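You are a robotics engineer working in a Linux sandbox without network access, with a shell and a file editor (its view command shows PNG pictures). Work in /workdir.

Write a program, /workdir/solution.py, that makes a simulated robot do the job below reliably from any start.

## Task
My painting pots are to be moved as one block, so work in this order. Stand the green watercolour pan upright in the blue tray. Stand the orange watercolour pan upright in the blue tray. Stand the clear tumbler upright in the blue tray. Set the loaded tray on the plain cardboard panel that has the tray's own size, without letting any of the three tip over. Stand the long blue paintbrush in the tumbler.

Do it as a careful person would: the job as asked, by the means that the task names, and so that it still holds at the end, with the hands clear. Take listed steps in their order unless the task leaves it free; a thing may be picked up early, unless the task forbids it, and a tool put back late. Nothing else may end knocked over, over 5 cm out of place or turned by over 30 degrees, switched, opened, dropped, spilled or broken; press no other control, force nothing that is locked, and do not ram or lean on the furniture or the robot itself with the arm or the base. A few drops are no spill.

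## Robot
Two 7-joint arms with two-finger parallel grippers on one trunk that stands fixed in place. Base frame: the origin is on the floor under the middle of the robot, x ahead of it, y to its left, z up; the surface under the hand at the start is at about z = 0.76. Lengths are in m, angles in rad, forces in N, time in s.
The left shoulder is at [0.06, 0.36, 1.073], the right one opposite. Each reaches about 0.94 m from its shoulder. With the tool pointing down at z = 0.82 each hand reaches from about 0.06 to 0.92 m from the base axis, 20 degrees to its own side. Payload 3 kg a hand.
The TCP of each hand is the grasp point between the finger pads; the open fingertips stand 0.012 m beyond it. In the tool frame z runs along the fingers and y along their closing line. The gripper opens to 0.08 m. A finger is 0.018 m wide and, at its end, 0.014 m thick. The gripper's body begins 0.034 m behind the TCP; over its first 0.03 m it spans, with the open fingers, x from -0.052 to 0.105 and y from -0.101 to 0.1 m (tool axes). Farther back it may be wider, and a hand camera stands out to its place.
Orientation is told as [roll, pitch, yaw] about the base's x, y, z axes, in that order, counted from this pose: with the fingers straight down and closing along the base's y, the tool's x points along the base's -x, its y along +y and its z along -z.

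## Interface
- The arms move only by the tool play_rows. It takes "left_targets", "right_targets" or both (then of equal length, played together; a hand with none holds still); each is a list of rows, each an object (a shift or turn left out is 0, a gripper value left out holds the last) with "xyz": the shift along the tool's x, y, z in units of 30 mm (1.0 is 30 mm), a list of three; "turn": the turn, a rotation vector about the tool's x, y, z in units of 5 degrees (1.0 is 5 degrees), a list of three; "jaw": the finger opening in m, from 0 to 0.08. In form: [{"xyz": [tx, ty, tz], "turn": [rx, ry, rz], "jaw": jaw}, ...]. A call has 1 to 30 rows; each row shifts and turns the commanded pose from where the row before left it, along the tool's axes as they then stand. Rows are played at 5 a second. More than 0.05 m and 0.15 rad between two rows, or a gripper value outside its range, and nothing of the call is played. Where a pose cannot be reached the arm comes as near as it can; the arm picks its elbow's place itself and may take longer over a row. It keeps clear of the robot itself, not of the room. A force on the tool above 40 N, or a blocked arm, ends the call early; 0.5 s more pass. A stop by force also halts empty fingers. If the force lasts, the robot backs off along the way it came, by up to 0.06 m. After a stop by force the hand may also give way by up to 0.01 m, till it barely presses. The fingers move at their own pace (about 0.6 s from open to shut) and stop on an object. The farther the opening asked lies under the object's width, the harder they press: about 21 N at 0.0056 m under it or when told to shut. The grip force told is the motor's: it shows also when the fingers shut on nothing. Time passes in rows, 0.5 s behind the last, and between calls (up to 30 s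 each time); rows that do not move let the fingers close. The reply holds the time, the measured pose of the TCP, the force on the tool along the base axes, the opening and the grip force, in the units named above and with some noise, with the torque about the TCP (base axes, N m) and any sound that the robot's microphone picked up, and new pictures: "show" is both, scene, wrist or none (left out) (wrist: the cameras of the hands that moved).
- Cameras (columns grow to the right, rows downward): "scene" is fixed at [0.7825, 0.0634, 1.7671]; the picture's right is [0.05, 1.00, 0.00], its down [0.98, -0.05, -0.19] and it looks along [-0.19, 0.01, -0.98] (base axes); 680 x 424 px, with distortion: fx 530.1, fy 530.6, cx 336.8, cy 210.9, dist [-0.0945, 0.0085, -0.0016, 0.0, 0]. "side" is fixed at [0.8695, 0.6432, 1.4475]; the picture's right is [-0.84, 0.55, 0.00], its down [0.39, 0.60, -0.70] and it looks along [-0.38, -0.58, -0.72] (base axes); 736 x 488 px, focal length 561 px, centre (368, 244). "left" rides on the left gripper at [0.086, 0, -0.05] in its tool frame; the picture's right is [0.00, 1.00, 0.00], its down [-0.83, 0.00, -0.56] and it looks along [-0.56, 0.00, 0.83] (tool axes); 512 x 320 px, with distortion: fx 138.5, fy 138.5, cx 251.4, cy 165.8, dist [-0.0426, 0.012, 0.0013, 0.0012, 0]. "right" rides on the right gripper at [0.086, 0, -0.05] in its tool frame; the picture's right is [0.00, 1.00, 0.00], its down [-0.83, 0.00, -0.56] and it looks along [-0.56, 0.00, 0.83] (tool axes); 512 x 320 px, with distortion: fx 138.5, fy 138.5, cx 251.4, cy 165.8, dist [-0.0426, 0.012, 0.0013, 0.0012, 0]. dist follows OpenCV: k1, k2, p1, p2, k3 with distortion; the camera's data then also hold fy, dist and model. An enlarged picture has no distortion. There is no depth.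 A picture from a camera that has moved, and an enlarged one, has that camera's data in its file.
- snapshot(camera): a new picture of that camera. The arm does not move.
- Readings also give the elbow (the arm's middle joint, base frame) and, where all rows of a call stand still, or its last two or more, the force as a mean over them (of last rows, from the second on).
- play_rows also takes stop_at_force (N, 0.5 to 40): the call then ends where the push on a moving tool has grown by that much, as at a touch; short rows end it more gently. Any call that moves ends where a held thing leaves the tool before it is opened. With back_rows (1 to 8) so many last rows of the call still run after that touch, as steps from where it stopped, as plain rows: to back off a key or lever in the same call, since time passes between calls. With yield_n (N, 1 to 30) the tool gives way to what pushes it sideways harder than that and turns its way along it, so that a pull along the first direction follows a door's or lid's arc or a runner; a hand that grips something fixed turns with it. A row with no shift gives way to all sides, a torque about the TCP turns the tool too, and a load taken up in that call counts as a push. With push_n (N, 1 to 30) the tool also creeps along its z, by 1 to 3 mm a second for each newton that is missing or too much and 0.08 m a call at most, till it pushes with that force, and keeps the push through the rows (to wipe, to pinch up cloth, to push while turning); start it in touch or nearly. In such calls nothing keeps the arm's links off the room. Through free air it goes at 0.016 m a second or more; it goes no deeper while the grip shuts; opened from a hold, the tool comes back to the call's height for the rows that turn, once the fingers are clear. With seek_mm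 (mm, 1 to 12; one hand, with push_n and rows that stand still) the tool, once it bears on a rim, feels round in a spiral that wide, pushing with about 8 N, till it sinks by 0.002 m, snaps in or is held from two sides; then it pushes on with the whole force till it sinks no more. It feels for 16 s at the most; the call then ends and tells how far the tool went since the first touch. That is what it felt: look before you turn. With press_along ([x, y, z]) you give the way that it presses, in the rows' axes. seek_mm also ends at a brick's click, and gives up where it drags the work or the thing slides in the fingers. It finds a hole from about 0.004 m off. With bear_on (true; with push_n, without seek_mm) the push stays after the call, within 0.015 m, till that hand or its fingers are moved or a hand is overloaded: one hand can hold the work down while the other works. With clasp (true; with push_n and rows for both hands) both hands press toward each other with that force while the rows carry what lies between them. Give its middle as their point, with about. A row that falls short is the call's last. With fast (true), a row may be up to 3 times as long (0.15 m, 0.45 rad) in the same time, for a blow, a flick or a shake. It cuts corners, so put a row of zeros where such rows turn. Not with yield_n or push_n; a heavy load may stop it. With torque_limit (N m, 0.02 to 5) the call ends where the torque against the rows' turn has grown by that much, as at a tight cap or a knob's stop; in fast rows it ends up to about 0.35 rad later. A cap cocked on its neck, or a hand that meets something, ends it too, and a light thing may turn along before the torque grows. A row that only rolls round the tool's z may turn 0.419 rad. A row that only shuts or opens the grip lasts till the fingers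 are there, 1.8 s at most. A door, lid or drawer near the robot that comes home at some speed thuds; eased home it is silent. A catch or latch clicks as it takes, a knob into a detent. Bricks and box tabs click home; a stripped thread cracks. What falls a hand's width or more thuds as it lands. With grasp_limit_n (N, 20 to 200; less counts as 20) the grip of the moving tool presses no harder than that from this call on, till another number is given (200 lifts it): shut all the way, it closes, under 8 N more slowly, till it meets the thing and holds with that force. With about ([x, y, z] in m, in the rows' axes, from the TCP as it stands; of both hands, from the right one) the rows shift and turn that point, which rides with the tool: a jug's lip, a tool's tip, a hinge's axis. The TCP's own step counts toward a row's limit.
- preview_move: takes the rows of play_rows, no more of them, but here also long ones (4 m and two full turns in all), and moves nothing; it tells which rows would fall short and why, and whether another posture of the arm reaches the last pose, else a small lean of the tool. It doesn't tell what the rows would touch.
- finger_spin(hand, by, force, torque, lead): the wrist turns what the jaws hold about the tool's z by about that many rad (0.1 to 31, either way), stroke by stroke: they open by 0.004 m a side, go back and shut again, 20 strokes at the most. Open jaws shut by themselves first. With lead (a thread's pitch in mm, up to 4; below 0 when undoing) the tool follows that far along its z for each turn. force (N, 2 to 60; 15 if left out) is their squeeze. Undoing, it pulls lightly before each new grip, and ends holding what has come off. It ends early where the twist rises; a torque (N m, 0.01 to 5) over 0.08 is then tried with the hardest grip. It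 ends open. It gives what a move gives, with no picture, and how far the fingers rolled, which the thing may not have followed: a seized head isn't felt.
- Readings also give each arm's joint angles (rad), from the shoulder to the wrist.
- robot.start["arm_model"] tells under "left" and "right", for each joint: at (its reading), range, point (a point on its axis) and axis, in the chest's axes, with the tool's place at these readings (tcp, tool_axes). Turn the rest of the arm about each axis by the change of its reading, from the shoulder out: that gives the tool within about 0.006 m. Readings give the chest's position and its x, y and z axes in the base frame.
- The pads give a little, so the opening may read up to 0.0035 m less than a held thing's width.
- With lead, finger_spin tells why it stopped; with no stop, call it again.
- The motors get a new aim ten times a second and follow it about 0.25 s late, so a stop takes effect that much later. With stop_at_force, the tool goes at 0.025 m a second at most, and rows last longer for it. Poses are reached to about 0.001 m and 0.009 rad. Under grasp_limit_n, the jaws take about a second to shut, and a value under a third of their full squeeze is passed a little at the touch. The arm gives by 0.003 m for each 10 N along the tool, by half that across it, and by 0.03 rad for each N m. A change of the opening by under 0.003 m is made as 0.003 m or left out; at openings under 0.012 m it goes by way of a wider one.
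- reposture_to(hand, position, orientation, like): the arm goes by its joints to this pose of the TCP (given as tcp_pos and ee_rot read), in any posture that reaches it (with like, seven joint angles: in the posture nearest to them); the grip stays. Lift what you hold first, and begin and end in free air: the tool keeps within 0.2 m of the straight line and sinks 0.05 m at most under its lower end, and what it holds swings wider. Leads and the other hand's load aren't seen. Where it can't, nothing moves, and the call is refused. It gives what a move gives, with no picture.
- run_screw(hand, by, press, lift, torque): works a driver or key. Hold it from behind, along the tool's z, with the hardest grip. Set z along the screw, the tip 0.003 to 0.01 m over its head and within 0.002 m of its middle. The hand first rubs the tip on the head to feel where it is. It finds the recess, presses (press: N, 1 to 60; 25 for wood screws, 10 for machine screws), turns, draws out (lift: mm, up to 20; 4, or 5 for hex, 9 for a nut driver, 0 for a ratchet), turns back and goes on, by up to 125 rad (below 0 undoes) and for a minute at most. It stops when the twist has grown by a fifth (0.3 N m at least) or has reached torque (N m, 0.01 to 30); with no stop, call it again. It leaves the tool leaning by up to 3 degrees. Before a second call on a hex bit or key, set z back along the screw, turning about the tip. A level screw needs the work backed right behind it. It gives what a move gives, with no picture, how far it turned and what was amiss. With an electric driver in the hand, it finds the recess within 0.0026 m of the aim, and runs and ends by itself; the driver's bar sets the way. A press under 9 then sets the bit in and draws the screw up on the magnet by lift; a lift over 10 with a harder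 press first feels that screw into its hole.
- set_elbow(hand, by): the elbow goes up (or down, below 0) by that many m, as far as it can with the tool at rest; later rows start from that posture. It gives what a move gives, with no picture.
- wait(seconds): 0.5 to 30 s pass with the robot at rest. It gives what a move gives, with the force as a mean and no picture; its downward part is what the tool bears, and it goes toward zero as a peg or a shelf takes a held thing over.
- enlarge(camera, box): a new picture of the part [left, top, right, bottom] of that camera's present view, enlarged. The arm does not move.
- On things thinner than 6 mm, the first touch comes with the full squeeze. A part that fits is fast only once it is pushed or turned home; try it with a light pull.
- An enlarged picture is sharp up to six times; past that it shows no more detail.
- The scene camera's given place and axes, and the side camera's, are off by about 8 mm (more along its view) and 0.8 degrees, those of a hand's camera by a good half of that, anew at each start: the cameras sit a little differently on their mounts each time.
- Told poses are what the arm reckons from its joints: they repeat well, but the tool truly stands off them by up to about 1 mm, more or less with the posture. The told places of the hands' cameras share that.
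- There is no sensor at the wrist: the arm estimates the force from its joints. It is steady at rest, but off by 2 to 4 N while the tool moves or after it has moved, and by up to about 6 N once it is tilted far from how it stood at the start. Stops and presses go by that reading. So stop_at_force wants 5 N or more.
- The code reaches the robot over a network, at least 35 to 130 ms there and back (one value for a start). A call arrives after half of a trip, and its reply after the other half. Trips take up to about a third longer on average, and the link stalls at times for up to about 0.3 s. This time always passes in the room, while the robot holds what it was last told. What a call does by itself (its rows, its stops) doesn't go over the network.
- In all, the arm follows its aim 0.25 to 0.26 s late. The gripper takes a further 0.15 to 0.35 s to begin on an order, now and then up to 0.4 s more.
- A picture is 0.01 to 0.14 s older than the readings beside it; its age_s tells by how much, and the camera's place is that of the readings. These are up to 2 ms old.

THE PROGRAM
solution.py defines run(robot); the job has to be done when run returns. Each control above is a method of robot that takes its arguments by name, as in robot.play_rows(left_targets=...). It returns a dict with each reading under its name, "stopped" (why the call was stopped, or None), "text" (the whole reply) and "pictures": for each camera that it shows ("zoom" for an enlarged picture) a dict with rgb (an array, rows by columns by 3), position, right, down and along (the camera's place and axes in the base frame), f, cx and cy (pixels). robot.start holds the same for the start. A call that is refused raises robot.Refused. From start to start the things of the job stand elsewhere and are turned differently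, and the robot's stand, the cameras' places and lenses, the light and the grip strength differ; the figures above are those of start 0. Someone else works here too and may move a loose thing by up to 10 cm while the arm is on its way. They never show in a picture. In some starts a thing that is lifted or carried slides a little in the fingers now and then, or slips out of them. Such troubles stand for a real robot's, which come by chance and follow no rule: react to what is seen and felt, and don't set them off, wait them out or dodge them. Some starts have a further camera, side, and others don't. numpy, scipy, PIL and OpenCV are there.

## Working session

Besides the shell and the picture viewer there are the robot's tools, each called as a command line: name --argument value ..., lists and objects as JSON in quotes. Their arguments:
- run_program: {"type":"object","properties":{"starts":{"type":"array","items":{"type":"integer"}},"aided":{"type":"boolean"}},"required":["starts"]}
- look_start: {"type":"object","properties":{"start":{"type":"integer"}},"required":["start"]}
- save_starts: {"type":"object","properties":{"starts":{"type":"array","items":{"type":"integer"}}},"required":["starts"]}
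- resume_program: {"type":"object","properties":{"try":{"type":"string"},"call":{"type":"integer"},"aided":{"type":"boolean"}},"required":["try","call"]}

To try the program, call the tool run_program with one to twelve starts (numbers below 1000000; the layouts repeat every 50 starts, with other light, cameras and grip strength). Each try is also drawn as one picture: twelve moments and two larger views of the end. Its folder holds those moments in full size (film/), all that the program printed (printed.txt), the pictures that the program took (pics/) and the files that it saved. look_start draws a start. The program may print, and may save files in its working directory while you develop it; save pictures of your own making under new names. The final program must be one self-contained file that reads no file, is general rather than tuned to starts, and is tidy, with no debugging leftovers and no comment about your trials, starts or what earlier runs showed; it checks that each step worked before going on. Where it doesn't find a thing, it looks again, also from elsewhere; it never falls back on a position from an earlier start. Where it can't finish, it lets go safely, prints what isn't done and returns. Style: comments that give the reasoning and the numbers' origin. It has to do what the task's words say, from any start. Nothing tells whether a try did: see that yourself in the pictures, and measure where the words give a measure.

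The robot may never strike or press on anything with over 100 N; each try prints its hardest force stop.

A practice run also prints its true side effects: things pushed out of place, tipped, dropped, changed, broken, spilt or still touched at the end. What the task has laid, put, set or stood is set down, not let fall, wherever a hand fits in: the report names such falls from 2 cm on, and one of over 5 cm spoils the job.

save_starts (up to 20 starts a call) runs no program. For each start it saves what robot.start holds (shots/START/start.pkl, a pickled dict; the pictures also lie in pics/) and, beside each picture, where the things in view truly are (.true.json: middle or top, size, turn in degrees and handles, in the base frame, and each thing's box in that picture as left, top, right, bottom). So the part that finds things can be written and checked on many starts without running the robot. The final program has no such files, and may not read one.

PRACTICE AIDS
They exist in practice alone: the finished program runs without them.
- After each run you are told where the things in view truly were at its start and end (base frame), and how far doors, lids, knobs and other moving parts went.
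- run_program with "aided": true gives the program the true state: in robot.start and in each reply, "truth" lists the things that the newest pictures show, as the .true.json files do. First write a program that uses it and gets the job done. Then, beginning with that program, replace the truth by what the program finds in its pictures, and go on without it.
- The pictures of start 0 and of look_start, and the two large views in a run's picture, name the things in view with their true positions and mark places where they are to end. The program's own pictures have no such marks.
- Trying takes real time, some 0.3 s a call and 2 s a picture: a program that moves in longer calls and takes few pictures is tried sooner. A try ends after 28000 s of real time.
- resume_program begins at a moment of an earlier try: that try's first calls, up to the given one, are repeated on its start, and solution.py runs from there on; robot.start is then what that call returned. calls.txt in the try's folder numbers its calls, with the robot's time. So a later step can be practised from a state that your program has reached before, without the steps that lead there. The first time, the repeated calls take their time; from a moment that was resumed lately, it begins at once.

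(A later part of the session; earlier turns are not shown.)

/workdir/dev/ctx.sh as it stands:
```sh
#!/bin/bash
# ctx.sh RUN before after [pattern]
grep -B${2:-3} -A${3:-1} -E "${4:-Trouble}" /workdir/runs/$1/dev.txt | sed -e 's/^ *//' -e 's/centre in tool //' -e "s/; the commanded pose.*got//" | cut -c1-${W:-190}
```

run_program --starts '[125,150,157,159,161,162,164,166,168,169,170,171]' --aided true

```text
start 125: the program ran to its end; ended at 264 s after 156 calls; force stops 0; side effects: none; picture: runs/021_start125/film.png
truly, at the start (base frame, m): green watercolour pan middle [0.658, 0.236, 0.769], turned -171.0 degrees; parts tray top [0.677, 0.058, 0.764], turned -173.0 degrees; orange watercolour pan middle [0.58, 0.28, 0.769], turned -90.0 degrees; tumbler middle [0.692, -0.119, 0.802], turned 117.0 degrees; parts tray middle [0.677, 0.058, 0.775], turned -173.0 degrees; cardboard panel top [0.632, -0.424, 0.763], turned 179.0 degrees; art brush middle [0.513, -0.07, 0.765], turned -78.0 degrees; water glass top [0.692, -0.119, 0.772], turned 117.0 degrees; short craft stick middle [0.855, -0.215, 0.761], turned 0.0 degrees; glue rod middle [0.827, -0.295, 0.763], turned -92.0 degrees; short bamboo peg middle [0.85, -0.245, 0.762], turned -8.0 degrees; glue rod middle [0.829, -0.32, 0.763], turned -89.0 degrees; cardboard panel middle [0.632, -0.424, 0.761], turned 179.0 degrees; springy stick end middle [0.869, -0.215, 0.761], turned to -0.0 degrees (shut 0.0, open 12.0); cardboard trimming middle [0.778, -0.02, 0.761], turned -82.0 degrees; cardboard cash card middle [0.8, 0.285, 0.761], turned -95.0 degrees
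truly, at the end (base frame, m): green watercolour pan middle [0.678, -0.429, 0.776], turned -4.0 degrees; parts tray top [0.632, -0.424, 0.767], turned -1.0 degrees; orange watercolour pan middle [0.639, -0.402, 0.776], turned 77.0 degrees; tumbler middle [0.594, -0.435, 0.809], turned -76.0 degrees; parts tray middle [0.632, -0.424, 0.778], turned -1.0 degrees; cardboard panel top [0.632, -0.424, 0.763], turned 179.0 degrees; art brush middle [0.602, -0.473, 0.873], turned -75.0 degrees; water glass top [0.594, -0.435, 0.779], turned -76.0 degrees; cardboard panel middle [0.632, -0.424, 0.761], turned 179.0 degrees
truly, parts that move: springy stick end turns from 0 (shut) to 12 (open) degrees: -0 at the start, -0 to -0 on the way, -0 at the end; glue gun trigger slides from 0 (shut) to 9 (open) mm: -0 at the start, -0 to -0 on the way, -0 at the end
Trouble (small slide noted) tray
Done.
END calls 156 pics 68 clock 263.5 cpu 33

start 150: the program ran to its end; ended at 345 s after 194 calls; force stops 1, the hardest at 40 N; side effects: none; picture: runs/021_start150/film.png
truly, at the start (base frame, m): green watercolour pan middle [0.74, 0.35, 0.769], turned -90.0 degrees; parts tray top [0.714, 0.1, 0.764], turned -6.0 degrees; orange watercolour pan middle [0.567, 0.357, 0.769], turned -170.0 degrees; tumbler middle [0.765, -0.034, 0.802], turned -17.0 degrees; parts tray middle [0.714, 0.1, 0.775], turned -6.0 degrees; cardboard panel top [0.624, -0.259, 0.763], turned 46.0 degrees; art brush middle [0.577, 0.16, 0.765], turned 80.0 degrees; water glass top [0.765, -0.034, 0.772], turned -17.0 degrees; cardboard panel middle [0.624, -0.259, 0.761], turned 46.0 degrees; cardboard trimming middle [0.828, 0.03, 0.761], turned -82.0 degrees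; short craft stick middle [0.905, -0.165, 0.761], turned 0.0 degrees; glue rod middle [0.877, -0.245, 0.763], turned -92.0 degrees; short bamboo peg middle [0.9, -0.195, 0.762], turned -8.0 degrees; glue rod middle [0.879, -0.27, 0.763], turned -89.0 degrees; cardboard trimming middle [0.835, 0.105, 0.761], turned -102.0 degrees; springy stick end middle [0.919, -0.165, 0.761], turned to -0.0 degrees (shut 0.0, open 12.0)
truly, at the end (base frame, m): green watercolour pan middle [0.654, -0.224, 0.776], turned 148.0 degrees; parts tray top [0.624, -0.259, 0.767], turned -134.0 degrees; orange watercolour pan middle [0.641, -0.267, 0.776], turned 83.0 degrees; tumbler middle [0.587, -0.277, 0.809], turned -121.0 degrees; parts tray middle [0.624, -0.259, 0.778], turned -134.0 degrees; cardboard panel top [0.624, -0.259, 0.763], turned 46.0 degrees; art brush middle [0.623, -0.291, 0.873], turned -18.0 degrees; water glass top [0.587, -0.277, 0.779], turned -121.0 degrees; cardboard panel middle [0.624, -0.259, 0.761], turned 46.0 degrees
truly, parts that move: springy stick end turns from 0 (shut) to 12 (open) degrees: -0 at the start, -0 to -0 on the way, -0 at the end; confirm push button slides from 0 (shut) to 2 (open) mm: -0 at the start, -0 to -0 on the way, -0 at the end; front note roller turns from 0 (shut) to 360 (open) degrees: 0 at the start, 0 to 0 on the way, 0 at the end
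Trouble: the orange pan has left the fingers
      [95] UNSEEN SLIDE tumbler [  0.1  -0.2 -30.7] tilt 0
Trouble: the left hand didn't get where it was sent (stopped in row 5 (left hand): the force on the tool passe
Done.
END calls 194 pics 82 clock 344.7 cpu 74

start 157: the program ran to its end; ended at 246 s after 160 calls; force stops 0; side effects: none; picture: runs/021_start157/film.png
truly, at the start (base frame, m): green watercolour pan middle [0.693, 0.298, 0.769], turned 101.0 degrees; parts tray top [0.544, 0.147, 0.764], turned 14.0 degrees; orange watercolour pan middle [0.53, 0.33, 0.769], turned -90.0 degrees; tumbler middle [0.632, -0.164, 0.802], turned -179.0 degrees; parts tray middle [0.544, 0.147, 0.775], turned 14.0 degrees; cardboard panel top [0.611, -0.326, 0.763], turned -175.0 degrees; art brush middle [0.48, -0.072, 0.765], turned -63.0 degrees; water glass top [0.632, -0.164, 0.772], turned -179.0 degrees; cardboard panel middle [0.611, -0.326, 0.761], turned -175.0 degrees; glue rod middle [0.777, -0.245, 0.763], turned -92.0 degrees; cardboard cash card middle [0.75, 0.335, 0.761], turned -95.0 degrees; short craft stick middle [0.805, -0.165, 0.761], turned 0.0 degrees; glue rod middle [0.779, -0.27, 0.763], turned -89.0 degrees; short bamboo peg middle [0.8, -0.195, 0.762], turned -8.0 degrees; cardboard cash card middle [0.765, 0.225, 0.761], turned -82.0 degrees; cardboard trimming middle [0.728, 0.03, 0.761], turned -82.0 degrees
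truly, at the end (base frame, m): green watercolour pan middle [0.657, -0.327, 0.776], turned 94.0 degrees; parts tray top [0.612, -0.326, 0.767], turned 5.0 degrees; orange watercolour pan middle [0.615, -0.303, 0.776], turned -99.0 degrees; tumbler middle [0.578, -0.343, 0.809], turned 174.0 degrees; parts tray middle [0.612, -0.326, 0.778], turned 5.0 degrees; cardboard panel top [0.611, -0.326, 0.763], turned -175.0 degrees; art brush middle [0.599, -0.375, 0.873], turned -57.0 degrees; water glass top [0.578, -0.343, 0.779], turned 174.0 degrees; cardboard panel middle [0.611, -0.326, 0.761], turned -175.0 degrees
truly, parts that move: confirm push button slides from 0 (shut) to 2 (open) mm: -0 at the start, -0 to -0 on the way, -0 at the end; springy stick end turns from 0 (shut) to 12 (open) degrees: -0 at the start, -0 to -0 on the way, -0 at the end; glue gun trigger slides from 0 (shut) to 9 (open) mm: -0 at the start, -0 to -0 on the way, -0 at the end; glue gun switch slides from 0 (shut) to 7 (open) mm: -0 at the start, -0 to -0 on the way, -0 at the end
Done.
END calls 160 pics 73 clock 246.2 cpu 29

start 159: the program ran to its end; ended at 251 s after 151 calls; force stops 0; side effects: none; picture: runs/021_start159/film.png
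truly, at the start (base frame, m): green watercolour pan middle [0.582, 0.517, 0.769], turned -93.0 degrees; parts tray top [0.686, 0.187, 0.764], turned 124.0 degrees; orange watercolour pan middle [0.689, 0.414, 0.769], turned 92.0 degrees; tumbler middle [0.747, -0.049, 0.802], turned -123.0 degrees; parts tray middle [0.686, 0.187, 0.775], turned 124.0 degrees; cardboard panel top [0.688, -0.287, 0.763], turned 96.0 degrees; art brush middle [0.547, -0.054, 0.765], turned 60.0 degrees; water glass top [0.747, -0.049, 0.772], turned -123.0 degrees; cardboard panel middle [0.688, -0.287, 0.761], turned 96.0 degrees; cardboard trimming middle [0.778, 0.03, 0.761], turned -82.0 degrees; short craft stick middle [0.855, -0.165, 0.761], turned 0.0 degrees; glue rod middle [0.827, -0.245, 0.763], turned -92.0 degrees; glue rod middle [0.829, -0.27, 0.763], turned -89.0 degrees; short bamboo peg middle [0.85, -0.195, 0.762], turned -8.0 degrees; springy stick end middle [0.869, -0.165, 0.761], turned to -0.0 degrees (shut 0.0, open 12.0); cardboard trimming middle [0.785, 0.105, 0.761], turned -102.0 degrees
truly, at the end (base frame, m): green watercolour pan middle [0.689, -0.334, 0.776], turned -117.0 degrees; parts tray top [0.688, -0.288, 0.767], turned 96.0 degrees; orange watercolour pan middle [0.71, -0.291, 0.776], turned 68.0 degrees; tumbler middle [0.672, -0.253, 0.809], turned -171.0 degrees; parts tray middle [0.688, -0.288, 0.778], turned 96.0 degrees; cardboard panel top [0.688, -0.287, 0.763], turned 96.0 degrees; art brush middle [0.71, -0.249, 0.873], turned 3.0 degrees; water glass top [0.672, -0.253, 0.779], turned -171.0 degrees
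truly, parts that move: springy stick end turns from 0 (shut) to 12 (open) degrees: -0 at the start, -0 to -0 on the way, -0 at the end; note flap turns from 0 (shut) to 140 (open) degrees: -0 at the start, -0 to -0 on the way, -0 at the end; front note roller turns from 0 (shut) to 360 (open) degrees: 0 at the start, 0 to 0 on the way, 0 at the end; glue gun trigger slides from 0 (shut) to 9 (open) mm: -0 at the start, -0 to -0 on the way, -0 at the end
Done.
END calls 151 pics 67 clock 251.1 cpu 41

start 161: the program ran to its end; ended at 243 s after 160 calls; force stops 0; side effects: none; picture: runs/021_start161/film.png
truly, at the start (base frame, m): green watercolour pan middle [0.533, 0.369, 0.769], turned -86.0 degrees; parts tray top [0.603, 0.115, 0.764], turned -173.0 degrees; orange watercolour pan middle [0.58, 0.253, 0.769], turned -88.0 degrees; tumbler middle [0.482, -0.135, 0.802], turned 137.0 degrees; parts tray middle [0.603, 0.115, 0.775], turned -173.0 degrees; cardboard panel top [0.594, -0.411, 0.763], turned -22.0 degrees; art brush middle [0.568, -0.037, 0.765], turned 11.0 degrees; water glass top [0.482, -0.135, 0.772], turned 137.0 degrees; cardboard trimming middle [0.728, -0.02, 0.761], turned -82.0 degrees; short craft stick middle [0.805, -0.215, 0.761], turned 0.0 degrees; short bamboo peg middle [0.8, -0.245, 0.762], turned -8.0 degrees; glue rod middle [0.777, -0.295, 0.763], turned -92.0 degrees; cardboard panel middle [0.594, -0.411, 0.761], turned -22.0 degrees; springy stick end middle [0.819, -0.215, 0.761], turned to -0.0 degrees (shut 0.0, open 12.0); cardboard trimming middle [0.735, 0.055, 0.761], turned -102.0 degrees; glue rod middle [0.779, -0.32, 0.763], turned -89.0 degrees
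truly, at the end (base frame, m): green watercolour pan middle [0.634, -0.432, 0.776], turned -120.0 degrees; parts tray top [0.594, -0.411, 0.767], turned 158.0 degrees; orange watercolour pan middle [0.607, -0.395, 0.776], turned -122.0 degrees; tumbler middle [0.554, -0.41, 0.809], turned 103.0 degrees; parts tray middle [0.594, -0.411, 0.778], turned 158.0 degrees; cardboard panel top [0.594, -0.411, 0.763], turned -22.0 degrees; art brush middle [0.534, -0.443, 0.873], turned -123.0 degrees; water glass top [0.554, -0.41, 0.779], turned 103.0 degrees; cardboard panel middle [0.594, -0.411, 0.761], turned -22.0 degrees
truly, parts that move: springy stick end turns from 0 (shut) to 12 (open) degrees: -0 at the start, -0 to -0 on the way, -0 at the end; confirm push button slides from 0 (shut) to 2 (open) mm: -0 at the start, -0 to -0 on the way, -0 at the end; front note roller turns from 0 (shut) to 360 (open) degrees: 0 at the start, 0 to 0 on the way, 0 at the end; glue gun trigger slides from 0 (shut) to 9 (open) mm: -0 at the start, -0 to -0 on the way, -0 at the end
      [143] UNSEEN SLIDE brush [-0.4  0.1 -0.2] tilt 35
      [146] UNSEEN SLIDE brush [-0.3  0.9 -0.2] tilt 35
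      [150] UNSEEN SLIDE brush [ 0.8  0.1 -0. ] tilt 5
      [154] UNSEEN SLIDE brush [ 0.3  0.6 -0.4] tilt 5
Done.
END calls 160 pics 72 clock 242.8 cpu 40

start 162: the program ran to its end; ended at 300 s after 182 calls; force stops 0; side effects: none; picture: runs/021_start162/film.png
truly, at the start (base frame, m): green watercolour pan middle [0.688, 0.344, 0.769], turned 90.0 degrees; parts tray top [0.676, 0.084, 0.764], turned 1.0 degrees; orange watercolour pan middle [0.593, 0.376, 0.769], turned 83.0 degrees; tumbler middle [0.62, -0.147, 0.802], turned -53.0 degrees; parts tray middle [0.676, 0.084, 0.775], turned 1.0 degrees; cardboard panel top [0.708, -0.469, 0.763], turned -136.0 degrees; art brush middle [0.567, 0.071, 0.765], turned 94.0 degrees; water glass top [0.62, -0.147, 0.772], turned -53.0 degrees; short craft stick middle [0.905, -0.215, 0.761], turned 0.0 degrees; cardboard trimming middle [0.828, -0.02, 0.761], turned -82.0 degrees; glue rod middle [0.877, -0.295, 0.763], turned -92.0 degrees; short bamboo peg middle [0.9, -0.245, 0.762], turned -8.0 degrees; glue rod middle [0.879, -0.32, 0.763], turned -89.0 degrees; springy stick end middle [0.919, -0.215, 0.761], turned to -0.0 degrees (shut 0.0, open 12.0); cardboard panel middle [0.708, -0.469, 0.761], turned -136.0 degrees; cardboard trimming middle [0.835, 0.055, 0.761], turned -102.0 degrees
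truly, at the end (base frame, m): green watercolour pan middle [0.743, -0.442, 0.776], turned -46.0 degrees; parts tray top [0.708, -0.47, 0.767], turned -136.0 degrees; orange watercolour pan middle [0.696, -0.45, 0.776], turned -54.0 degrees; tumbler middle [0.691, -0.505, 0.809], turned 171.0 degrees; parts tray middle [0.708, -0.47, 0.778], turned -136.0 degrees; cardboard panel top [0.708, -0.469, 0.763], turned -136.0 degrees; art brush middle [0.677, -0.54, 0.873], turned -111.0 degrees; water glass top [0.691, -0.505, 0.779], turned 171.0 degrees; cardboard panel middle [0.708, -0.469, 0.761], turned -136.0 degrees
truly, parts that move: springy stick end turns from 0 (shut) to 12 (open) degrees: -0 at the start, -0 to -0 on the way, -0 at the end; front note roller turns from 0 (shut) to 360 (open) degrees: 0 at the start, 0 to 0 on the way, 0 at the end; glue gun switch slides from 0 (shut) to 7 (open) mm: -0 at the start, -0 to -0 on the way, -0 at the end
Done.
END calls 182 pics 75 clock 299.7 cpu 40

start 164: the program ran to its end; ended at 276 s after 156 calls; force stops 0; side effects: none; picture: runs/021_start164/film.png
truly, at the start (base frame, m): green watercolour pan middle [0.598, 0.29, 0.769], turned -90.0 degrees; parts tray top [0.611, 0.109, 0.764], turned 123.0 degrees; orange watercolour pan middle [0.639, 0.381, 0.769], turned 178.0 degrees; tumbler middle [0.653, -0.042, 0.802], turned 108.0 degrees; parts tray middle [0.611, 0.109, 0.775], turned 123.0 degrees; cardboard panel top [0.534, -0.215, 0.763], turned -133.0 degrees; art brush middle [0.477, 0.178, 0.765], turned 89.0 degrees; water glass top [0.653, -0.042, 0.772], turned 108.0 degrees; cardboard panel middle [0.534, -0.215, 0.761], turned -133.0 degrees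; short craft stick middle [0.805, -0.215, 0.761], turned 0.0 degrees; glue rod middle [0.777, -0.295, 0.763], turned -92.0 degrees; short bamboo peg middle [0.8, -0.245, 0.762], turned -8.0 degrees; glue rod middle [0.779, -0.32, 0.763], turned -89.0 degrees; cardboard trimming middle [0.728, -0.02, 0.761], turned -82.0 degrees; springy stick end middle [0.819, -0.215, 0.761], turned to -0.0 degrees (shut 0.0, open 12.0); cardboard cash card middle [0.75, 0.285, 0.761], turned -95.0 degrees
truly, at the end (base frame, m): green watercolour pan middle [0.568, -0.186, 0.776], turned 16.0 degrees; parts tray top [0.534, -0.216, 0.767], turned -133.0 degrees; orange watercolour pan middle [0.52, -0.198, 0.776], turned -75.0 degrees; tumbler middle [0.517, -0.251, 0.809], turned -146.0 degrees; parts tray middle [0.534, -0.216, 0.778], turned -133.0 degrees; cardboard panel top [0.534, -0.215, 0.763], turned -133.0 degrees; art brush middle [0.553, -0.264, 0.873], turned -17.0 degrees; water glass top [0.517, -0.251, 0.779], turned -146.0 degrees; cardboard panel middle [0.534, -0.215, 0.761], turned -133.0 degrees
truly, parts that move: springy stick end turns from 0 (shut) to 12 (open) degrees: -0 at the start, -0 to -0 on the way, -0 at the end; confirm push button slides from 0 (shut) to 2 (open) mm: -0 at the start, -0 to -0 on the way, -0 at the end; front note roller turns from 0 (shut) to 360 (open) degrees: 0 at the start, 0 to 0 on the way, 0 at the end; note flap turns from 0 (shut) to 140 (open) degrees: -0 at the start, -0 to -0 on the way, -0 at the end
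Done.
END calls 156 pics 66 clock 276.4 cpu 39

start 166: the program ran to its end; ended at 270 s after 176 calls; force stops 0; side effects: none; picture: runs/021_start166/film.png
truly, at the start (base frame, m): green watercolour pan middle [0.564, 0.292, 0.769], turned 175.0 degrees; parts tray top [0.698, 0.066, 0.764], turned 109.0 degrees; orange watercolour pan middle [0.666, 0.189, 0.769], turned 96.0 degrees; tumbler middle [0.573, -0.17, 0.802], turned 51.0 degrees; parts tray middle [0.698, 0.066, 0.775], turned 109.0 degrees; cardboard panel top [0.615, -0.436, 0.763], turned 82.0 degrees; art brush middle [0.583, 0.007, 0.765], turned 84.0 degrees; water glass top [0.573, -0.17, 0.772], turned 51.0 degrees; cardboard trimming middle [0.778, -0.07, 0.761], turned -82.0 degrees; cardboard panel middle [0.615, -0.436, 0.761], turned 82.0 degrees; short craft stick middle [0.855, -0.265, 0.761], turned 0.0 degrees; cardboard trimming middle [0.785, 0.005, 0.761], turned -102.0 degrees; glue rod middle [0.827, -0.345, 0.763], turned -92.0 degrees; short bamboo peg middle [0.85, -0.295, 0.762], turned -8.0 degrees; springy stick end middle [0.869, -0.265, 0.761], turned to -0.0 degrees (shut 0.0, open 12.0); glue rod middle [0.829, -0.37, 0.763], turned -89.0 degrees
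truly, at the end (base frame, m): green watercolour pan middle [0.637, -0.446, 0.776], turned 149.0 degrees; parts tray top [0.615, -0.436, 0.767], turned 82.0 degrees; orange watercolour pan middle [0.605, -0.482, 0.776], turned 71.0 degrees; tumbler middle [0.607, -0.396, 0.809], turned 26.0 degrees; parts tray middle [0.615, -0.436, 0.778], turned 82.0 degrees; cardboard panel top [0.615, -0.436, 0.763], turned 82.0 degrees; art brush middle [0.615, -0.359, 0.873], turned 77.0 degrees; water glass top [0.607, -0.396, 0.779], turned 26.0 degrees; cardboard panel middle [0.615, -0.436, 0.761], turned 82.0 degrees
truly, parts that move: springy stick end turns from 0 (shut) to 12 (open) degrees: -0 at the start, -0 to -0 on the way, -0 at the end; front note roller turns from 0 (shut) to 360 (open) degrees: 0 at the start, 0 to 0 on the way, 0 at the end
Done.
END calls 176 pics 74 clock 270.0 cpu 29

start 168: the program ran to its end; ended at 263 s after 179 calls; force stops 0; side effects: none; picture: runs/021_start168/film.png
truly, at the start (base frame, m): green watercolour pan middle [0.666, 0.284, 0.769], turned -94.0 degrees; parts tray top [0.653, 0.052, 0.764], turned -76.0 degrees; orange watercolour pan middle [0.58, 0.252, 0.769], turned -6.0 degrees; tumbler middle [0.66, -0.095, 0.802], turned -32.0 degrees; parts tray middle [0.653, 0.052, 0.775], turned -76.0 degrees; cardboard panel top [0.613, -0.429, 0.763], turned -60.0 degrees; art brush middle [0.536, 0.004, 0.765], turned 107.0 degrees; water glass top [0.66, -0.095, 0.772], turned -32.0 degrees; cardboard panel middle [0.613, -0.429, 0.761], turned -60.0 degrees; cardboard cash card middle [0.8, 0.235, 0.761], turned -95.0 degrees; cardboard strip middle [0.805, 0.34, 0.761], turned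 -2.0 degrees; cardboard trimming middle [0.778, -0.07, 0.761], turned -82.0 degrees; short craft stick middle [0.855, -0.265, 0.761], turned 0.0 degrees; glue rod middle [0.827, -0.345, 0.763], turned -92.0 degrees; card banknote middle [0.805, 0.455, 0.76], turned -86.0 degrees; cardboard cash card middle [0.815, 0.125, 0.761], turned -82.0 degrees
truly, at the end (base frame, m): green watercolour pan middle [0.634, -0.47, 0.776], turned -77.0 degrees; parts tray top [0.614, -0.429, 0.767], turned -59.0 degrees; orange watercolour pan middle [0.636, -0.423, 0.776], turned 6.0 degrees; tumbler middle [0.585, -0.405, 0.809], turned -19.0 degrees; parts tray middle [0.614, -0.429, 0.778], turned -59.0 degrees; cardboard panel top [0.613, -0.429, 0.763], turned -60.0 degrees; art brush middle [0.568, -0.371, 0.873], turned 120.0 degrees; water glass top [0.585, -0.405, 0.779], turned -19.0 degrees; cardboard panel middle [0.613, -0.429, 0.761], turned -60.0 degrees
truly, parts that move: front note roller turns from 0 (shut) to 360 (open) degrees: 0 at the start, 0 to 0 on the way, 0 at the end; springy stick end turns from 0 (shut) to 12 (open) degrees: -0 at the start, -0 to -0 on the way, -0 at the end; confirm push button slides from 0 (shut) to 2 (open) mm: -0 at the start, -0 to -0 on the way, -0 at the end; note flap turns from 0 (shut) to 140 (open) degrees: -0 at the start, -0 to -0 on the way, -0 at the end; glue gun trigger slides from 0 (shut) to 9 (open) mm: -0 at the start, -0 to -0 on the way, -0 at the end
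Done.
END calls 179 pics 76 clock 262.8 cpu 33

start 169: the program ran to its end; ended at 264 s after 155 calls; force stops 0; side effects: none; picture: runs/021_start169/film.png
truly, at the start (base frame, m): green watercolour pan middle [0.72, 0.256, 0.769], turned 81.0 degrees; parts tray top [0.68, 0.133, 0.764], turned -86.0 degrees; orange watercolour pan middle [0.629, 0.272, 0.769], turned -88.0 degrees; tumbler middle [0.65, -0.179, 0.802], turned 57.0 degrees; parts tray middle [0.68, 0.133, 0.775], turned -86.0 degrees; cardboard panel top [0.623, -0.424, 0.763], turned 163.0 degrees; art brush middle [0.536, -0.103, 0.765], turned 105.0 degrees; water glass top [0.65, -0.179, 0.772], turned 57.0 degrees; cardboard panel middle [0.623, -0.424, 0.761], turned 163.0 degrees; cardboard trimming middle [0.778, -0.07, 0.761], turned -82.0 degrees; cardboard cash card middle [0.8, 0.235, 0.761], turned -95.0 degrees; short craft stick middle [0.855, -0.265, 0.761], turned 0.0 degrees; short bamboo peg middle [0.85, -0.295, 0.762], turned -8.0 degrees; glue rod middle [0.827, -0.345, 0.763], turned -92.0 degrees; cardboard cash card middle [0.815, 0.125, 0.761], turned -82.0 degrees; springy stick end middle [0.869, -0.265, 0.761], turned to -0.0 degrees (shut 0.0, open 12.0)
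truly, at the end (base frame, m): green watercolour pan middle [0.668, -0.442, 0.776], turned 149.0 degrees; parts tray top [0.623, -0.425, 0.767], turned -17.0 degrees; orange watercolour pan middle [0.636, -0.406, 0.776], turned -33.0 degrees; tumbler middle [0.586, -0.427, 0.809], turned 111.0 degrees; parts tray middle [0.623, -0.425, 0.778], turned -17.0 degrees; cardboard panel top [0.623, -0.424, 0.763], turned 163.0 degrees; art brush middle [0.572, -0.391, 0.873], turned 110.0 degrees; water glass top [0.586, -0.427, 0.779], turned 111.0 degrees; cardboard panel middle [0.623, -0.424, 0.761], turned 163.0 degrees
truly, parts that move: springy stick end turns from 0 (shut) to 12 (open) degrees: -0 at the start, -0 to -0 on the way, -0 at the end; confirm push button slides from 0 (shut) to 2 (open) mm: -0 at the start, -0 to -0 on the way, -0 at the end; front note roller turns from 0 (shut) to 360 (open) degrees: 0 at the start, 0 to 0 on the way, 0 at the end; note flap turns from 0 (shut) to 140 (open) degrees: -0 at the start, -0 to -0 on the way, -0 at the end; glue gun trigger slides from 0 (shut) to 9 (open) mm: -0 at the start, -0 to -0 on the way, -0 at the end
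Trouble (small slide noted) tray
Done.
END calls 155 pics 71 clock 263.5 cpu 51

start 170: the program ran to its end; ended at 275 s after 153 calls; force stops 0; side effects: none; picture: runs/021_start170/film.png
truly, at the start (base frame, m): green watercolour pan middle [0.57, 0.491, 0.769], turned 8.0 degrees; parts tray top [0.636, 0.197, 0.764], turned -96.0 degrees; orange watercolour pan middle [0.507, 0.35, 0.769], turned 0.0 degrees; tumbler middle [0.62, -0.041, 0.802], turned -157.0 degrees; parts tray middle [0.636, 0.197, 0.775], turned -96.0 degrees; cardboard panel top [0.586, -0.232, 0.763], turned -24.0 degrees; art brush middle [0.49, -0.046, 0.765], turned 60.0 degrees; water glass top [0.62, -0.041, 0.772], turned -157.0 degrees; cardboard panel middle [0.586, -0.232, 0.761], turned -24.0 degrees; short craft stick middle [0.805, -0.165, 0.761], turned 0.0 degrees; glue rod middle [0.777, -0.245, 0.763], turned -92.0 degrees; short bamboo peg middle [0.8, -0.195, 0.762], turned -8.0 degrees; glue rod middle [0.779, -0.27, 0.763], turned -89.0 degrees; springy stick end middle [0.819, -0.165, 0.761], turned to -0.0 degrees (shut 0.0, open 12.0); cardboard trimming middle [0.728, 0.03, 0.761], turned -82.0 degrees; glue rod middle [0.878, -0.365, 0.844], turned 86.0 degrees
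truly, at the end (base frame, m): green watercolour pan middle [0.541, -0.218, 0.776], turned -100.0 degrees; parts tray top [0.585, -0.233, 0.767], turned 156.0 degrees; orange watercolour pan middle [0.587, -0.212, 0.776], turned -108.0 degrees; tumbler middle [0.614, -0.261, 0.809], turned 95.0 degrees; parts tray middle [0.585, -0.233, 0.778], turned 156.0 degrees; cardboard panel top [0.586, -0.232, 0.763], turned -24.0 degrees; art brush middle [0.652, -0.266, 0.873], turned -9.0 degrees; water glass top [0.614, -0.261, 0.779], turned 95.0 degrees; cardboard panel middle [0.586, -0.232, 0.761], turned -24.0 degrees
truly, parts that move: springy stick end turns from 0 (shut) to 12 (open) degrees: -0 at the start, -0 to -0 on the way, -0 at the end; confirm push button slides from 0 (shut) to 2 (open) mm: -0 at the start, -0 to -0 on the way, -0 at the end; front note roller turns from 0 (shut) to 360 (open) degrees: 0 at the start, 0 to 0 on the way, 0 at the end
Done.
END calls 153 pics 67 clock 274.8 cpu 43

start 171: the program ran to its end; ended at 254 s after 152 calls; force stops 0; side effects: none; picture: runs/021_start171/film.png
truly, at the start (base frame, m): green watercolour pan middle [0.691, 0.3, 0.769], turned -96.0 degrees; parts tray top [0.74, 0.073, 0.764], turned 173.0 degrees; orange watercolour pan middle [0.623, 0.172, 0.769], turned 179.0 degrees; tumbler middle [0.716, -0.146, 0.802], turned -62.0 degrees; parts tray middle [0.74, 0.073, 0.775], turned 173.0 degrees; cardboard panel top [0.691, -0.422, 0.763], turned -162.0 degrees; art brush middle [0.599, -0.084, 0.765], turned 98.0 degrees; water glass top [0.716, -0.146, 0.772], turned -62.0 degrees; cardboard strip middle [0.855, 0.34, 0.761], turned -2.0 degrees; cardboard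 cash card middle [0.85, 0.235, 0.761], turned -95.0 degrees; cardboard panel middle [0.691, -0.422, 0.761], turned -162.0 degrees; cardboard trimming middle [0.828, -0.07, 0.761], turned -82.0 degrees; card banknote middle [0.855, 0.455, 0.76], turned -86.0 degrees; short craft stick middle [0.905, -0.265, 0.761], turned 0.0 degrees; glue rod middle [0.877, -0.345, 0.763], turned -92.0 degrees; short bamboo peg middle [0.9, -0.295, 0.762], turned -8.0 degrees
truly, at the end (base frame, m): green watercolour pan middle [0.704, -0.438, 0.776], turned 114.0 degrees; parts tray top [0.691, -0.422, 0.767], turned 18.0 degrees; orange watercolour pan middle [0.733, -0.403, 0.776], turned 29.0 degrees; tumbler middle [0.651, -0.421, 0.809], turned 136.0 degrees; parts tray middle [0.691, -0.422, 0.778], turned 18.0 degrees; cardboard panel top [0.691, -0.422, 0.763], turned -162.0 degrees; art brush middle [0.639, -0.384, 0.873], turned 108.0 degrees; water glass top [0.651, -0.421, 0.779], turned 136.0 degrees; cardboard panel middle [0.691, -0.422, 0.761], turned -162.0 degrees
truly, parts that move: springy stick end turns from 0 (shut) to 12 (open) degrees: -0 at the start, -0 to -0 on the way, -0 at the end; front note roller turns from 0 (shut) to 360 (open) degrees: 0 at the start, 0 to 0 on the way, 0 at the end; glue gun trigger slides from 0 (shut) to 9 (open) mm: -0 at the start, -0 to -0 on the way, -0 at the end
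Done.
END calls 152 pics 68 clock 253.9 cpu 57
```

```bash
cd /workdir; ls; wc -l src/*; W=150 dev/ctx.sh 021_start150 10 10 UNSEEN
```

```text
bak
dev
pics
runs
shots
solution.py
src
start0
   44 src/00_head.py
   59 src/05_geometry.py
  163 src/10_camera.py
  332 src/20_vision.py
  491 src/30_model.py
  139 src/40_robot.py
  573 src/50_job.py
 1801 total
[76] t=149.3 look left tray True err [-0.  -2.4] -0.4deg
[81] t=156.9 release 
[82] truth orange pan: [0.712, 0.121, 0.812] -149.0 -> [0.71, 0.119, 0.773] -149.0 tilt 0
[82] t=156.9 look left tray True err [ 0.  -0.8] -0.3deg
[83] t=156.9 look left orange pan True err [ 0.3 -0.1]
Now standing the tumbler in the tray
[85] t=167.8 look left tumbler True err [-0.  -0.2]
[93] held tumbler: [ 6.1  0.2 21.5] yaw -17.0 tilt 0 z [0.76, 0.845]
[94] t=177.9 STOPPED: stopped in row 5 (left hand): the force on the tool passed its limit at 40 N (the readings are from after the stop); the command
[95] held tumbler: [15.8 -0.2 51.9] yaw -23.0 tilt 0 z [0.76, 0.845]
[95] UNSEEN SLIDE tumbler [  0.1  -0.2 -30.7] tilt 0
Trouble: the left hand didn't get where it was sent (stopped in row 5 (left hand): the force on the tool passed its limit at 40 N (the readings are fr
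[96] t=179.1 STOPPED: stopped in row 2 (left hand): the force on the tool changed by as much as was asked {'left_tcp_pos': [0.7648, -0.0346, 0.8557], 
[98] t=182.6 release 
Now finding the tumbler
[101] t=194.4 look right tumbler True err [-0.  -0.1]
Now standing the tumbler in the tray
[104] t=213.1 look left tumbler True err [-0. -0.]
[111] held tumbler: [ 7.6 -0.  22.7] yaw -22.0 tilt 0 z [0.76, 0.845]
[113] held tumbler: [ 7.8 -0.  22.5] yaw -22.0 tilt 1 z [0.802, 0.888]
[113] t=221.8 follow slid=False at [ 0.765 -0.035  0.869] gap 0.0636
```

```bash
cd /workdir; cat src/00_head.py src/05_geometry.py src/10_camera.py
```

```text
"""Loads two watercolour pans and a tumbler into the tray, sets the tray on its panel and stands
the paintbrush in the tumbler.

The program first finds its cameras' mounting errors from the table's grain. It then repeats one
cycle: work out from what it has seen which step is the first one not done, plan that step against
a model of the arms' reach and the hands' shape, look closely, act, and look again. A thing that
was moved or has slipped is therefore handled like any other: it is found anew and the step redone.
"""
import collections
import functools
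import itertools
import operator

import cv2
import numpy as np
from scipy.optimize import least_squares, minimize
from scipy.spatial import cKDTree
from scipy.spatial.transform import Rotation

# Lengths are in m, angles in rad and forces in N.
HANDS = ("left", "right")
TABLE_Z = 0.76
TRAVEL_Z = 0.90                              # of the TCP: the fingertips pass 35 mm over the tumbler
WORK_AREA = ((0.36, 0.92), (-0.70, 0.70))    # x and y of the table as far as the arms reach
PIXEL_OFFSET = -0.5                          # cx and cy count from a pixel's corner, OpenCV from its middle

# The things' measured sizes.
PAN_RADIUS, PAN_HEIGHT = 0.022, 0.018
TUMBLER_RADIUS, TUMBLER_FOOT_RADIUS, TUMBLER_HEIGHT, TUMBLER_FLOOR = 0.0325, 0.030, 0.085, 0.012
TRAY_HALF, TRAY_HEIGHT, TRAY_FLOOR, TRAY_WALL = (0.075, 0.05), 0.03, 0.004, 0.003
PANEL_HEIGHT = 0.003                         # its length and width are the tray's
BRUSH_HALF, BRUSH_RADIUS = 0.1125, 0.005

PANS = ("green pan", "orange pan")
POTS = PANS + ("tumbler",)                   # in the order of loading
THINGS = POTS + ("tray", "panel", "brush")
UP = np.array([0.0, 0.0, 1.0])
cost_of = operator.itemgetter(0)             # options are tuples that begin with their cost


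class Trouble(Exception):
    """A step didn't go as planned. The job lets go safely, looks again and plans anew."""


# ----------------------------------------------------------------------------------------------
# Geometry
# ----------------------------------------------------------------------------------------------

class Pose:
    """A place and the axes (as columns) of a frame."""

    def __init__(self, pos, axes):
        self.pos = np.array(pos, float)
        self.axes = np.array(axes, float)

    @classmethod
    def level(cls, pos, yaw):
        return cls(pos, about_z(yaw))

    def __call__(self, points):
        return self.pos + np.asarray(points, float) @ self.axes.T

    def __matmul__(self, other):
        return Pose(self(other.pos), self.axes @ other.axes)

    def inverse(self):
        return Pose(-self.pos @ self.axes, self.axes.T)

    def shifted(self, by):
        return Pose(self.pos + by, self.axes)

    @property
    def yaw(self):
        return np.arctan2(self.axes[1, 0], self.axes[0, 0])

    @property
    def tilt(self):
        return np.arccos(np.clip(self.axes[2, 2], -1, 1))


def about_z(angle):
    c, s = np.cos(angle), np.sin(angle)
    return np.array([[c, -s, 0], [s, c, 0], [0, 0, 1]])


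def about_y(angle):
    c, s = np.cos(angle), np.sin(angle)
    return np.array([[c, 0, s], [0, 1, 0], [-s, 0, c]])


def unit(vectors):
    return vectors / np.maximum(np.linalg.norm(vectors, axis=-1, keepdims=True), 1e-12)


def wrap(angle, period=2 * np.pi):
    return (angle + period / 2) % period - period / 2


def box_distance(points, half, corner=0.0):
    """Signed distance of points from a centred box (in 2 or 3 dimensions) with rounded corners."""
    beyond = np.abs(points) - (np.asarray(half) - corner)
    return np.linalg.norm(np.maximum(beyond, 0), axis=-1) + np.minimum(beyond.max(-1), 0) - corner

# ----------------------------------------------------------------------------------------------
# Cameras
# ----------------------------------------------------------------------------------------------

class View:
    """One picture with its camera. `mount` is that camera's mounting error (shift in m, then turn
    in rad, both in the camera's own axes); it is shared by all pictures of the camera. `solids` has
    the pose and the boxes of whatever may stand in the line of sight, by name."""

    def __init__(self, picture, camera, mount, solids):
        self.camera, self.solids = camera, solids
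        self.rgb = np.asarray(picture["rgb"], np.float32)
        self.focal = np.array([picture["f"], picture.get("fy", picture["f"])], float)
        self.centre = np.array([picture["cx"], picture["cy"]], float) + PIXEL_OFFSET
        self.dist = np.array(picture["dist"] if picture.get("dist") is not None else [0.0] * 5, float)
        self.told_pos = np.array(picture["position"], float)
        self.told_axes = np.array([picture["right"], picture["down"], picture["along"]], float)
        self.set_mount(mount)
        self.maps = {}

    def set_mount(self, mount):
        self.pos = self.told_pos + mount[:3] @ self.told_axes
        self.axes = Rotation.from_rotvec(mount[3:]).as_matrix() @ self.told_axes

    def project(self, points):
        """Pixels of base-frame points; far outside the picture for points the camera can't show."""
        local = (np.asarray(points, float) - self.pos) @ self.axes.T
        depth = np.maximum(local[..., 2], 1e-4)
        x, y = local[..., 0] / depth, local[..., 1] / depth
        r2 = x * x + y * y
        # Beyond the picture's corners the distortion polynomial folds back into the picture.
        corner = np.maximum(np.abs(self.centre), np.abs(self.rgb.shape[1::-1] - self.centre))
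        outside = (r2 > 1.5 * np.sum((corner / self.focal) ** 2)) | (local[..., 2] < 1e-3)
        k1, k2, p1, p2, k3 = self.dist
        gain = 1 + r2 * (k1 + r2 * (k2 + r2 * k3))
        bent = np.stack([x * gain + 2 * p1 * x * y + p2 * (r2 + 2 * x * x),
                         y * gain + 2 * p2 * x * y + p1 * (r2 + 2 * y * y)], -1)
        return np.where(outside[..., None], -1e4, self.centre + self.focal * bent)

    def inside(self, pixels, margin=1):
        height, width = self.rgb.shape[:2]
        u, v = pixels[..., 0], pixels[..., 1]
        return (u >= margin) & (u < width - 1 - margin) & (v >= margin) & (v < height - 1 - margin)

    def sample(self, image, points):
        """Values of an image of this view at base-frame points, and which of them it shows."""
        pixels = self.project(points).astype(np.float32)
        flat = pixels.reshape(-1, pixels.shape[-2], 2)
        values = cv2.remap(image, flat[..., 0], flat[..., 1], cv2.INTER_LINEAR,
                           borderMode=cv2.BORDER_REPLICATE)
        return values.reshape(pixels.shape[:-1] + image.shape[2:]), self.inside(pixels)

    def hides(self, points, ignoring):
        """Which points lie behind a solid, other than the one of that name."""
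        hidden = np.zeros(points.shape[:-1], bool)
        for name, (pose, boxes) in self.solids.items():
            eye = pose.inverse()(self.pos)
            rays = pose.inverse()(points) - eye + 1e-12
            for centre, half in boxes if name != ignoring else ():
                first, second = (centre - half - eye) / rays, (centre + half - eye) / rays
                enter, leave = np.minimum(first, second).max(-1), np.maximum(first, second).min(-1)
                hidden |= (0 < enter) & (enter < np.minimum(leave, 1))
        return hidden

    def footprint(self, points):
        """Metres per pixel at these points, across the line of sight."""
        return np.linalg.norm(np.asarray(points) - self.pos, axis=-1) / self.focal[0]


def grid(x_range, y_range, z, step):
    """Points of a level plane; axis 0 runs along x and axis 1 along y."""
    x, y = np.meshgrid(np.arange(*x_range, step), np.arange(*y_range, step), indexing="ij")
    return np.stack([x, y, np.full_like(x, z)], -1)


def grain_map(view, points):
    """The table's grain, seen from straight above, and where the view shows bare table.
    Only bare table is used: whatever lies on it is higher and would bring parallax."""
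    rgb, shown = view.sample(view.rgb, points)
    rays = points - view.pos
    shown &= -rays[..., 2] > 0.5 * np.linalg.norm(rays, axis=-1)
    bare = shown & (view.sample(colour_map(view, "table"), points)[0] > 0.5)
    bare = cv2.erode(bare.astype(np.uint8), np.ones((5, 5), np.uint8)).astype(np.float32)
    light = np.log(rgb.sum(-1) + 20) * bare

    def mean(sigma):
        return cv2.GaussianBlur(light, (0, 0), sigma) / (cv2.GaussianBlur(bare, (0, 0), sigma) + 1e-3)

    # The band pass drops the sensor's noise and the arms' soft shadows.
    return (mean(1.0) - mean(5.0)) * bare, bare


def match_grain(first, second, reach):
    """Grid cells of patches in the first grain map, and of the same patches in the second."""
    (grain_a, bare_a), (grain_b, bare_b) = first, second
    half, edge = 16, 16 + reach
    cover = cv2.blur(bare_a * bare_b, (2 * half + 1, 2 * half + 1))
    found = []
    for i in range(edge, cover.shape[0] - edge, half):
        for j in range(edge, cover.shape[1] - edge, half):
            if cover[i, j] < 0.8:
                continue
            match = cv2.matchTemplate(grain_b[i - edge:i + edge + 1, j - edge:j + edge + 1],
                                      grain_a[i - half:i + half + 1, j - half:j + half + 1],
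                                      cv2.TM_CCOEFF_NORMED)
            a, b = np.unravel_index(match.argmax(), match.shape)
            if match[a, b] > 0.55 and 0 < a < 2 * reach and 0 < b < 2 * reach:
                found.append([i, j, i + a - reach + peak_offset(match[a - 1:a + 2, b]),
                              j + b - reach + peak_offset(match[a, b - 1:b + 2])])
    return np.reshape(found, (-1, 2, 2))


def peak_offset(three):
    """Where the parabola through three neighbouring values has its top."""
    return 0.5 * (three[0] - three[2]) / min(three[0] - 2 * three[1] + three[2], -1e-9)


def calibrate(views, mounts):
    """Finds the cameras' mounting errors: with the right ones, the same bit of grain lands on the
    same spot of the table in every view. The hands' known poses fix the scale and the place.
    Returns how many patches agree to 1.5 mm for each camera."""
    step = 0.0015
    points = grid(*WORK_AREA, TABLE_Z, step)
    cameras = sorted({view.camera for view in views})
    # The stated errors: 8 mm and 0.8 degrees for fixed cameras, a good half for a hand's.
    spread = np.concatenate([np.repeat([0.008, 0.014], 3) * (0.6 if camera in HANDS else 1.0)
                             for camera in cameras])
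    errors = np.concatenate([mounts[camera] for camera in cameras])

    def use(values):
        for view in views:
            view.set_mount(values.reshape(-1, 6)[cameras.index(view.camera)])

    def on_table(view, directions):
        rays = directions @ view.axes
        return view.pos[:2] + rays[:, :2] * (TABLE_Z - view.pos[2]) / rays[:, 2:]

    def gaps(pairs):
        return [on_table(a, to_a) - on_table(b, to_b) for a, to_a, b, to_b in pairs]

    def residuals(values, pairs):
        use(values)
        return np.concatenate([gap.ravel() / 0.001 for gap in gaps(pairs)] + [values / spread])

    pairs = []
    for reach, tolerance in ((28, 3.0), (10, 1.0), (4, 0.6)):
        maps = [grain_map(view, points) for view in views]
        pairs = []
        for (a, map_a), (b, map_b) in itertools.combinations(zip(views, maps), 2):
            if a.camera in HANDS or b.camera in HANDS:
                cells = match_grain(map_a, map_b, reach)
                spots = points[0, 0] + step * np.pad(cells, ((0, 0), (0, 0), (0, 1)))
                pairs.append((a, (spots[:, 0] - a.pos) @ a.axes.T, b, (spots[:, 1] - b.pos) @ b.axes.T))
        errors = least_squares(residuals, errors, args=(pairs,), x_scale=spread, loss="cauchy",
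                               f_scale=tolerance, max_nfev=25).x
        use(errors)
    agreeing = dict.fromkeys(cameras, 0)
    for (a, _, b, _), gap in zip(pairs, gaps(pairs)):
        for camera in {a.camera, b.camera}:
            agreeing[camera] += int(np.sum(np.linalg.norm(gap, axis=1) < 0.0015))
    mounts.update(zip(cameras, errors.reshape(-1, 6)))
    return agreeing
```

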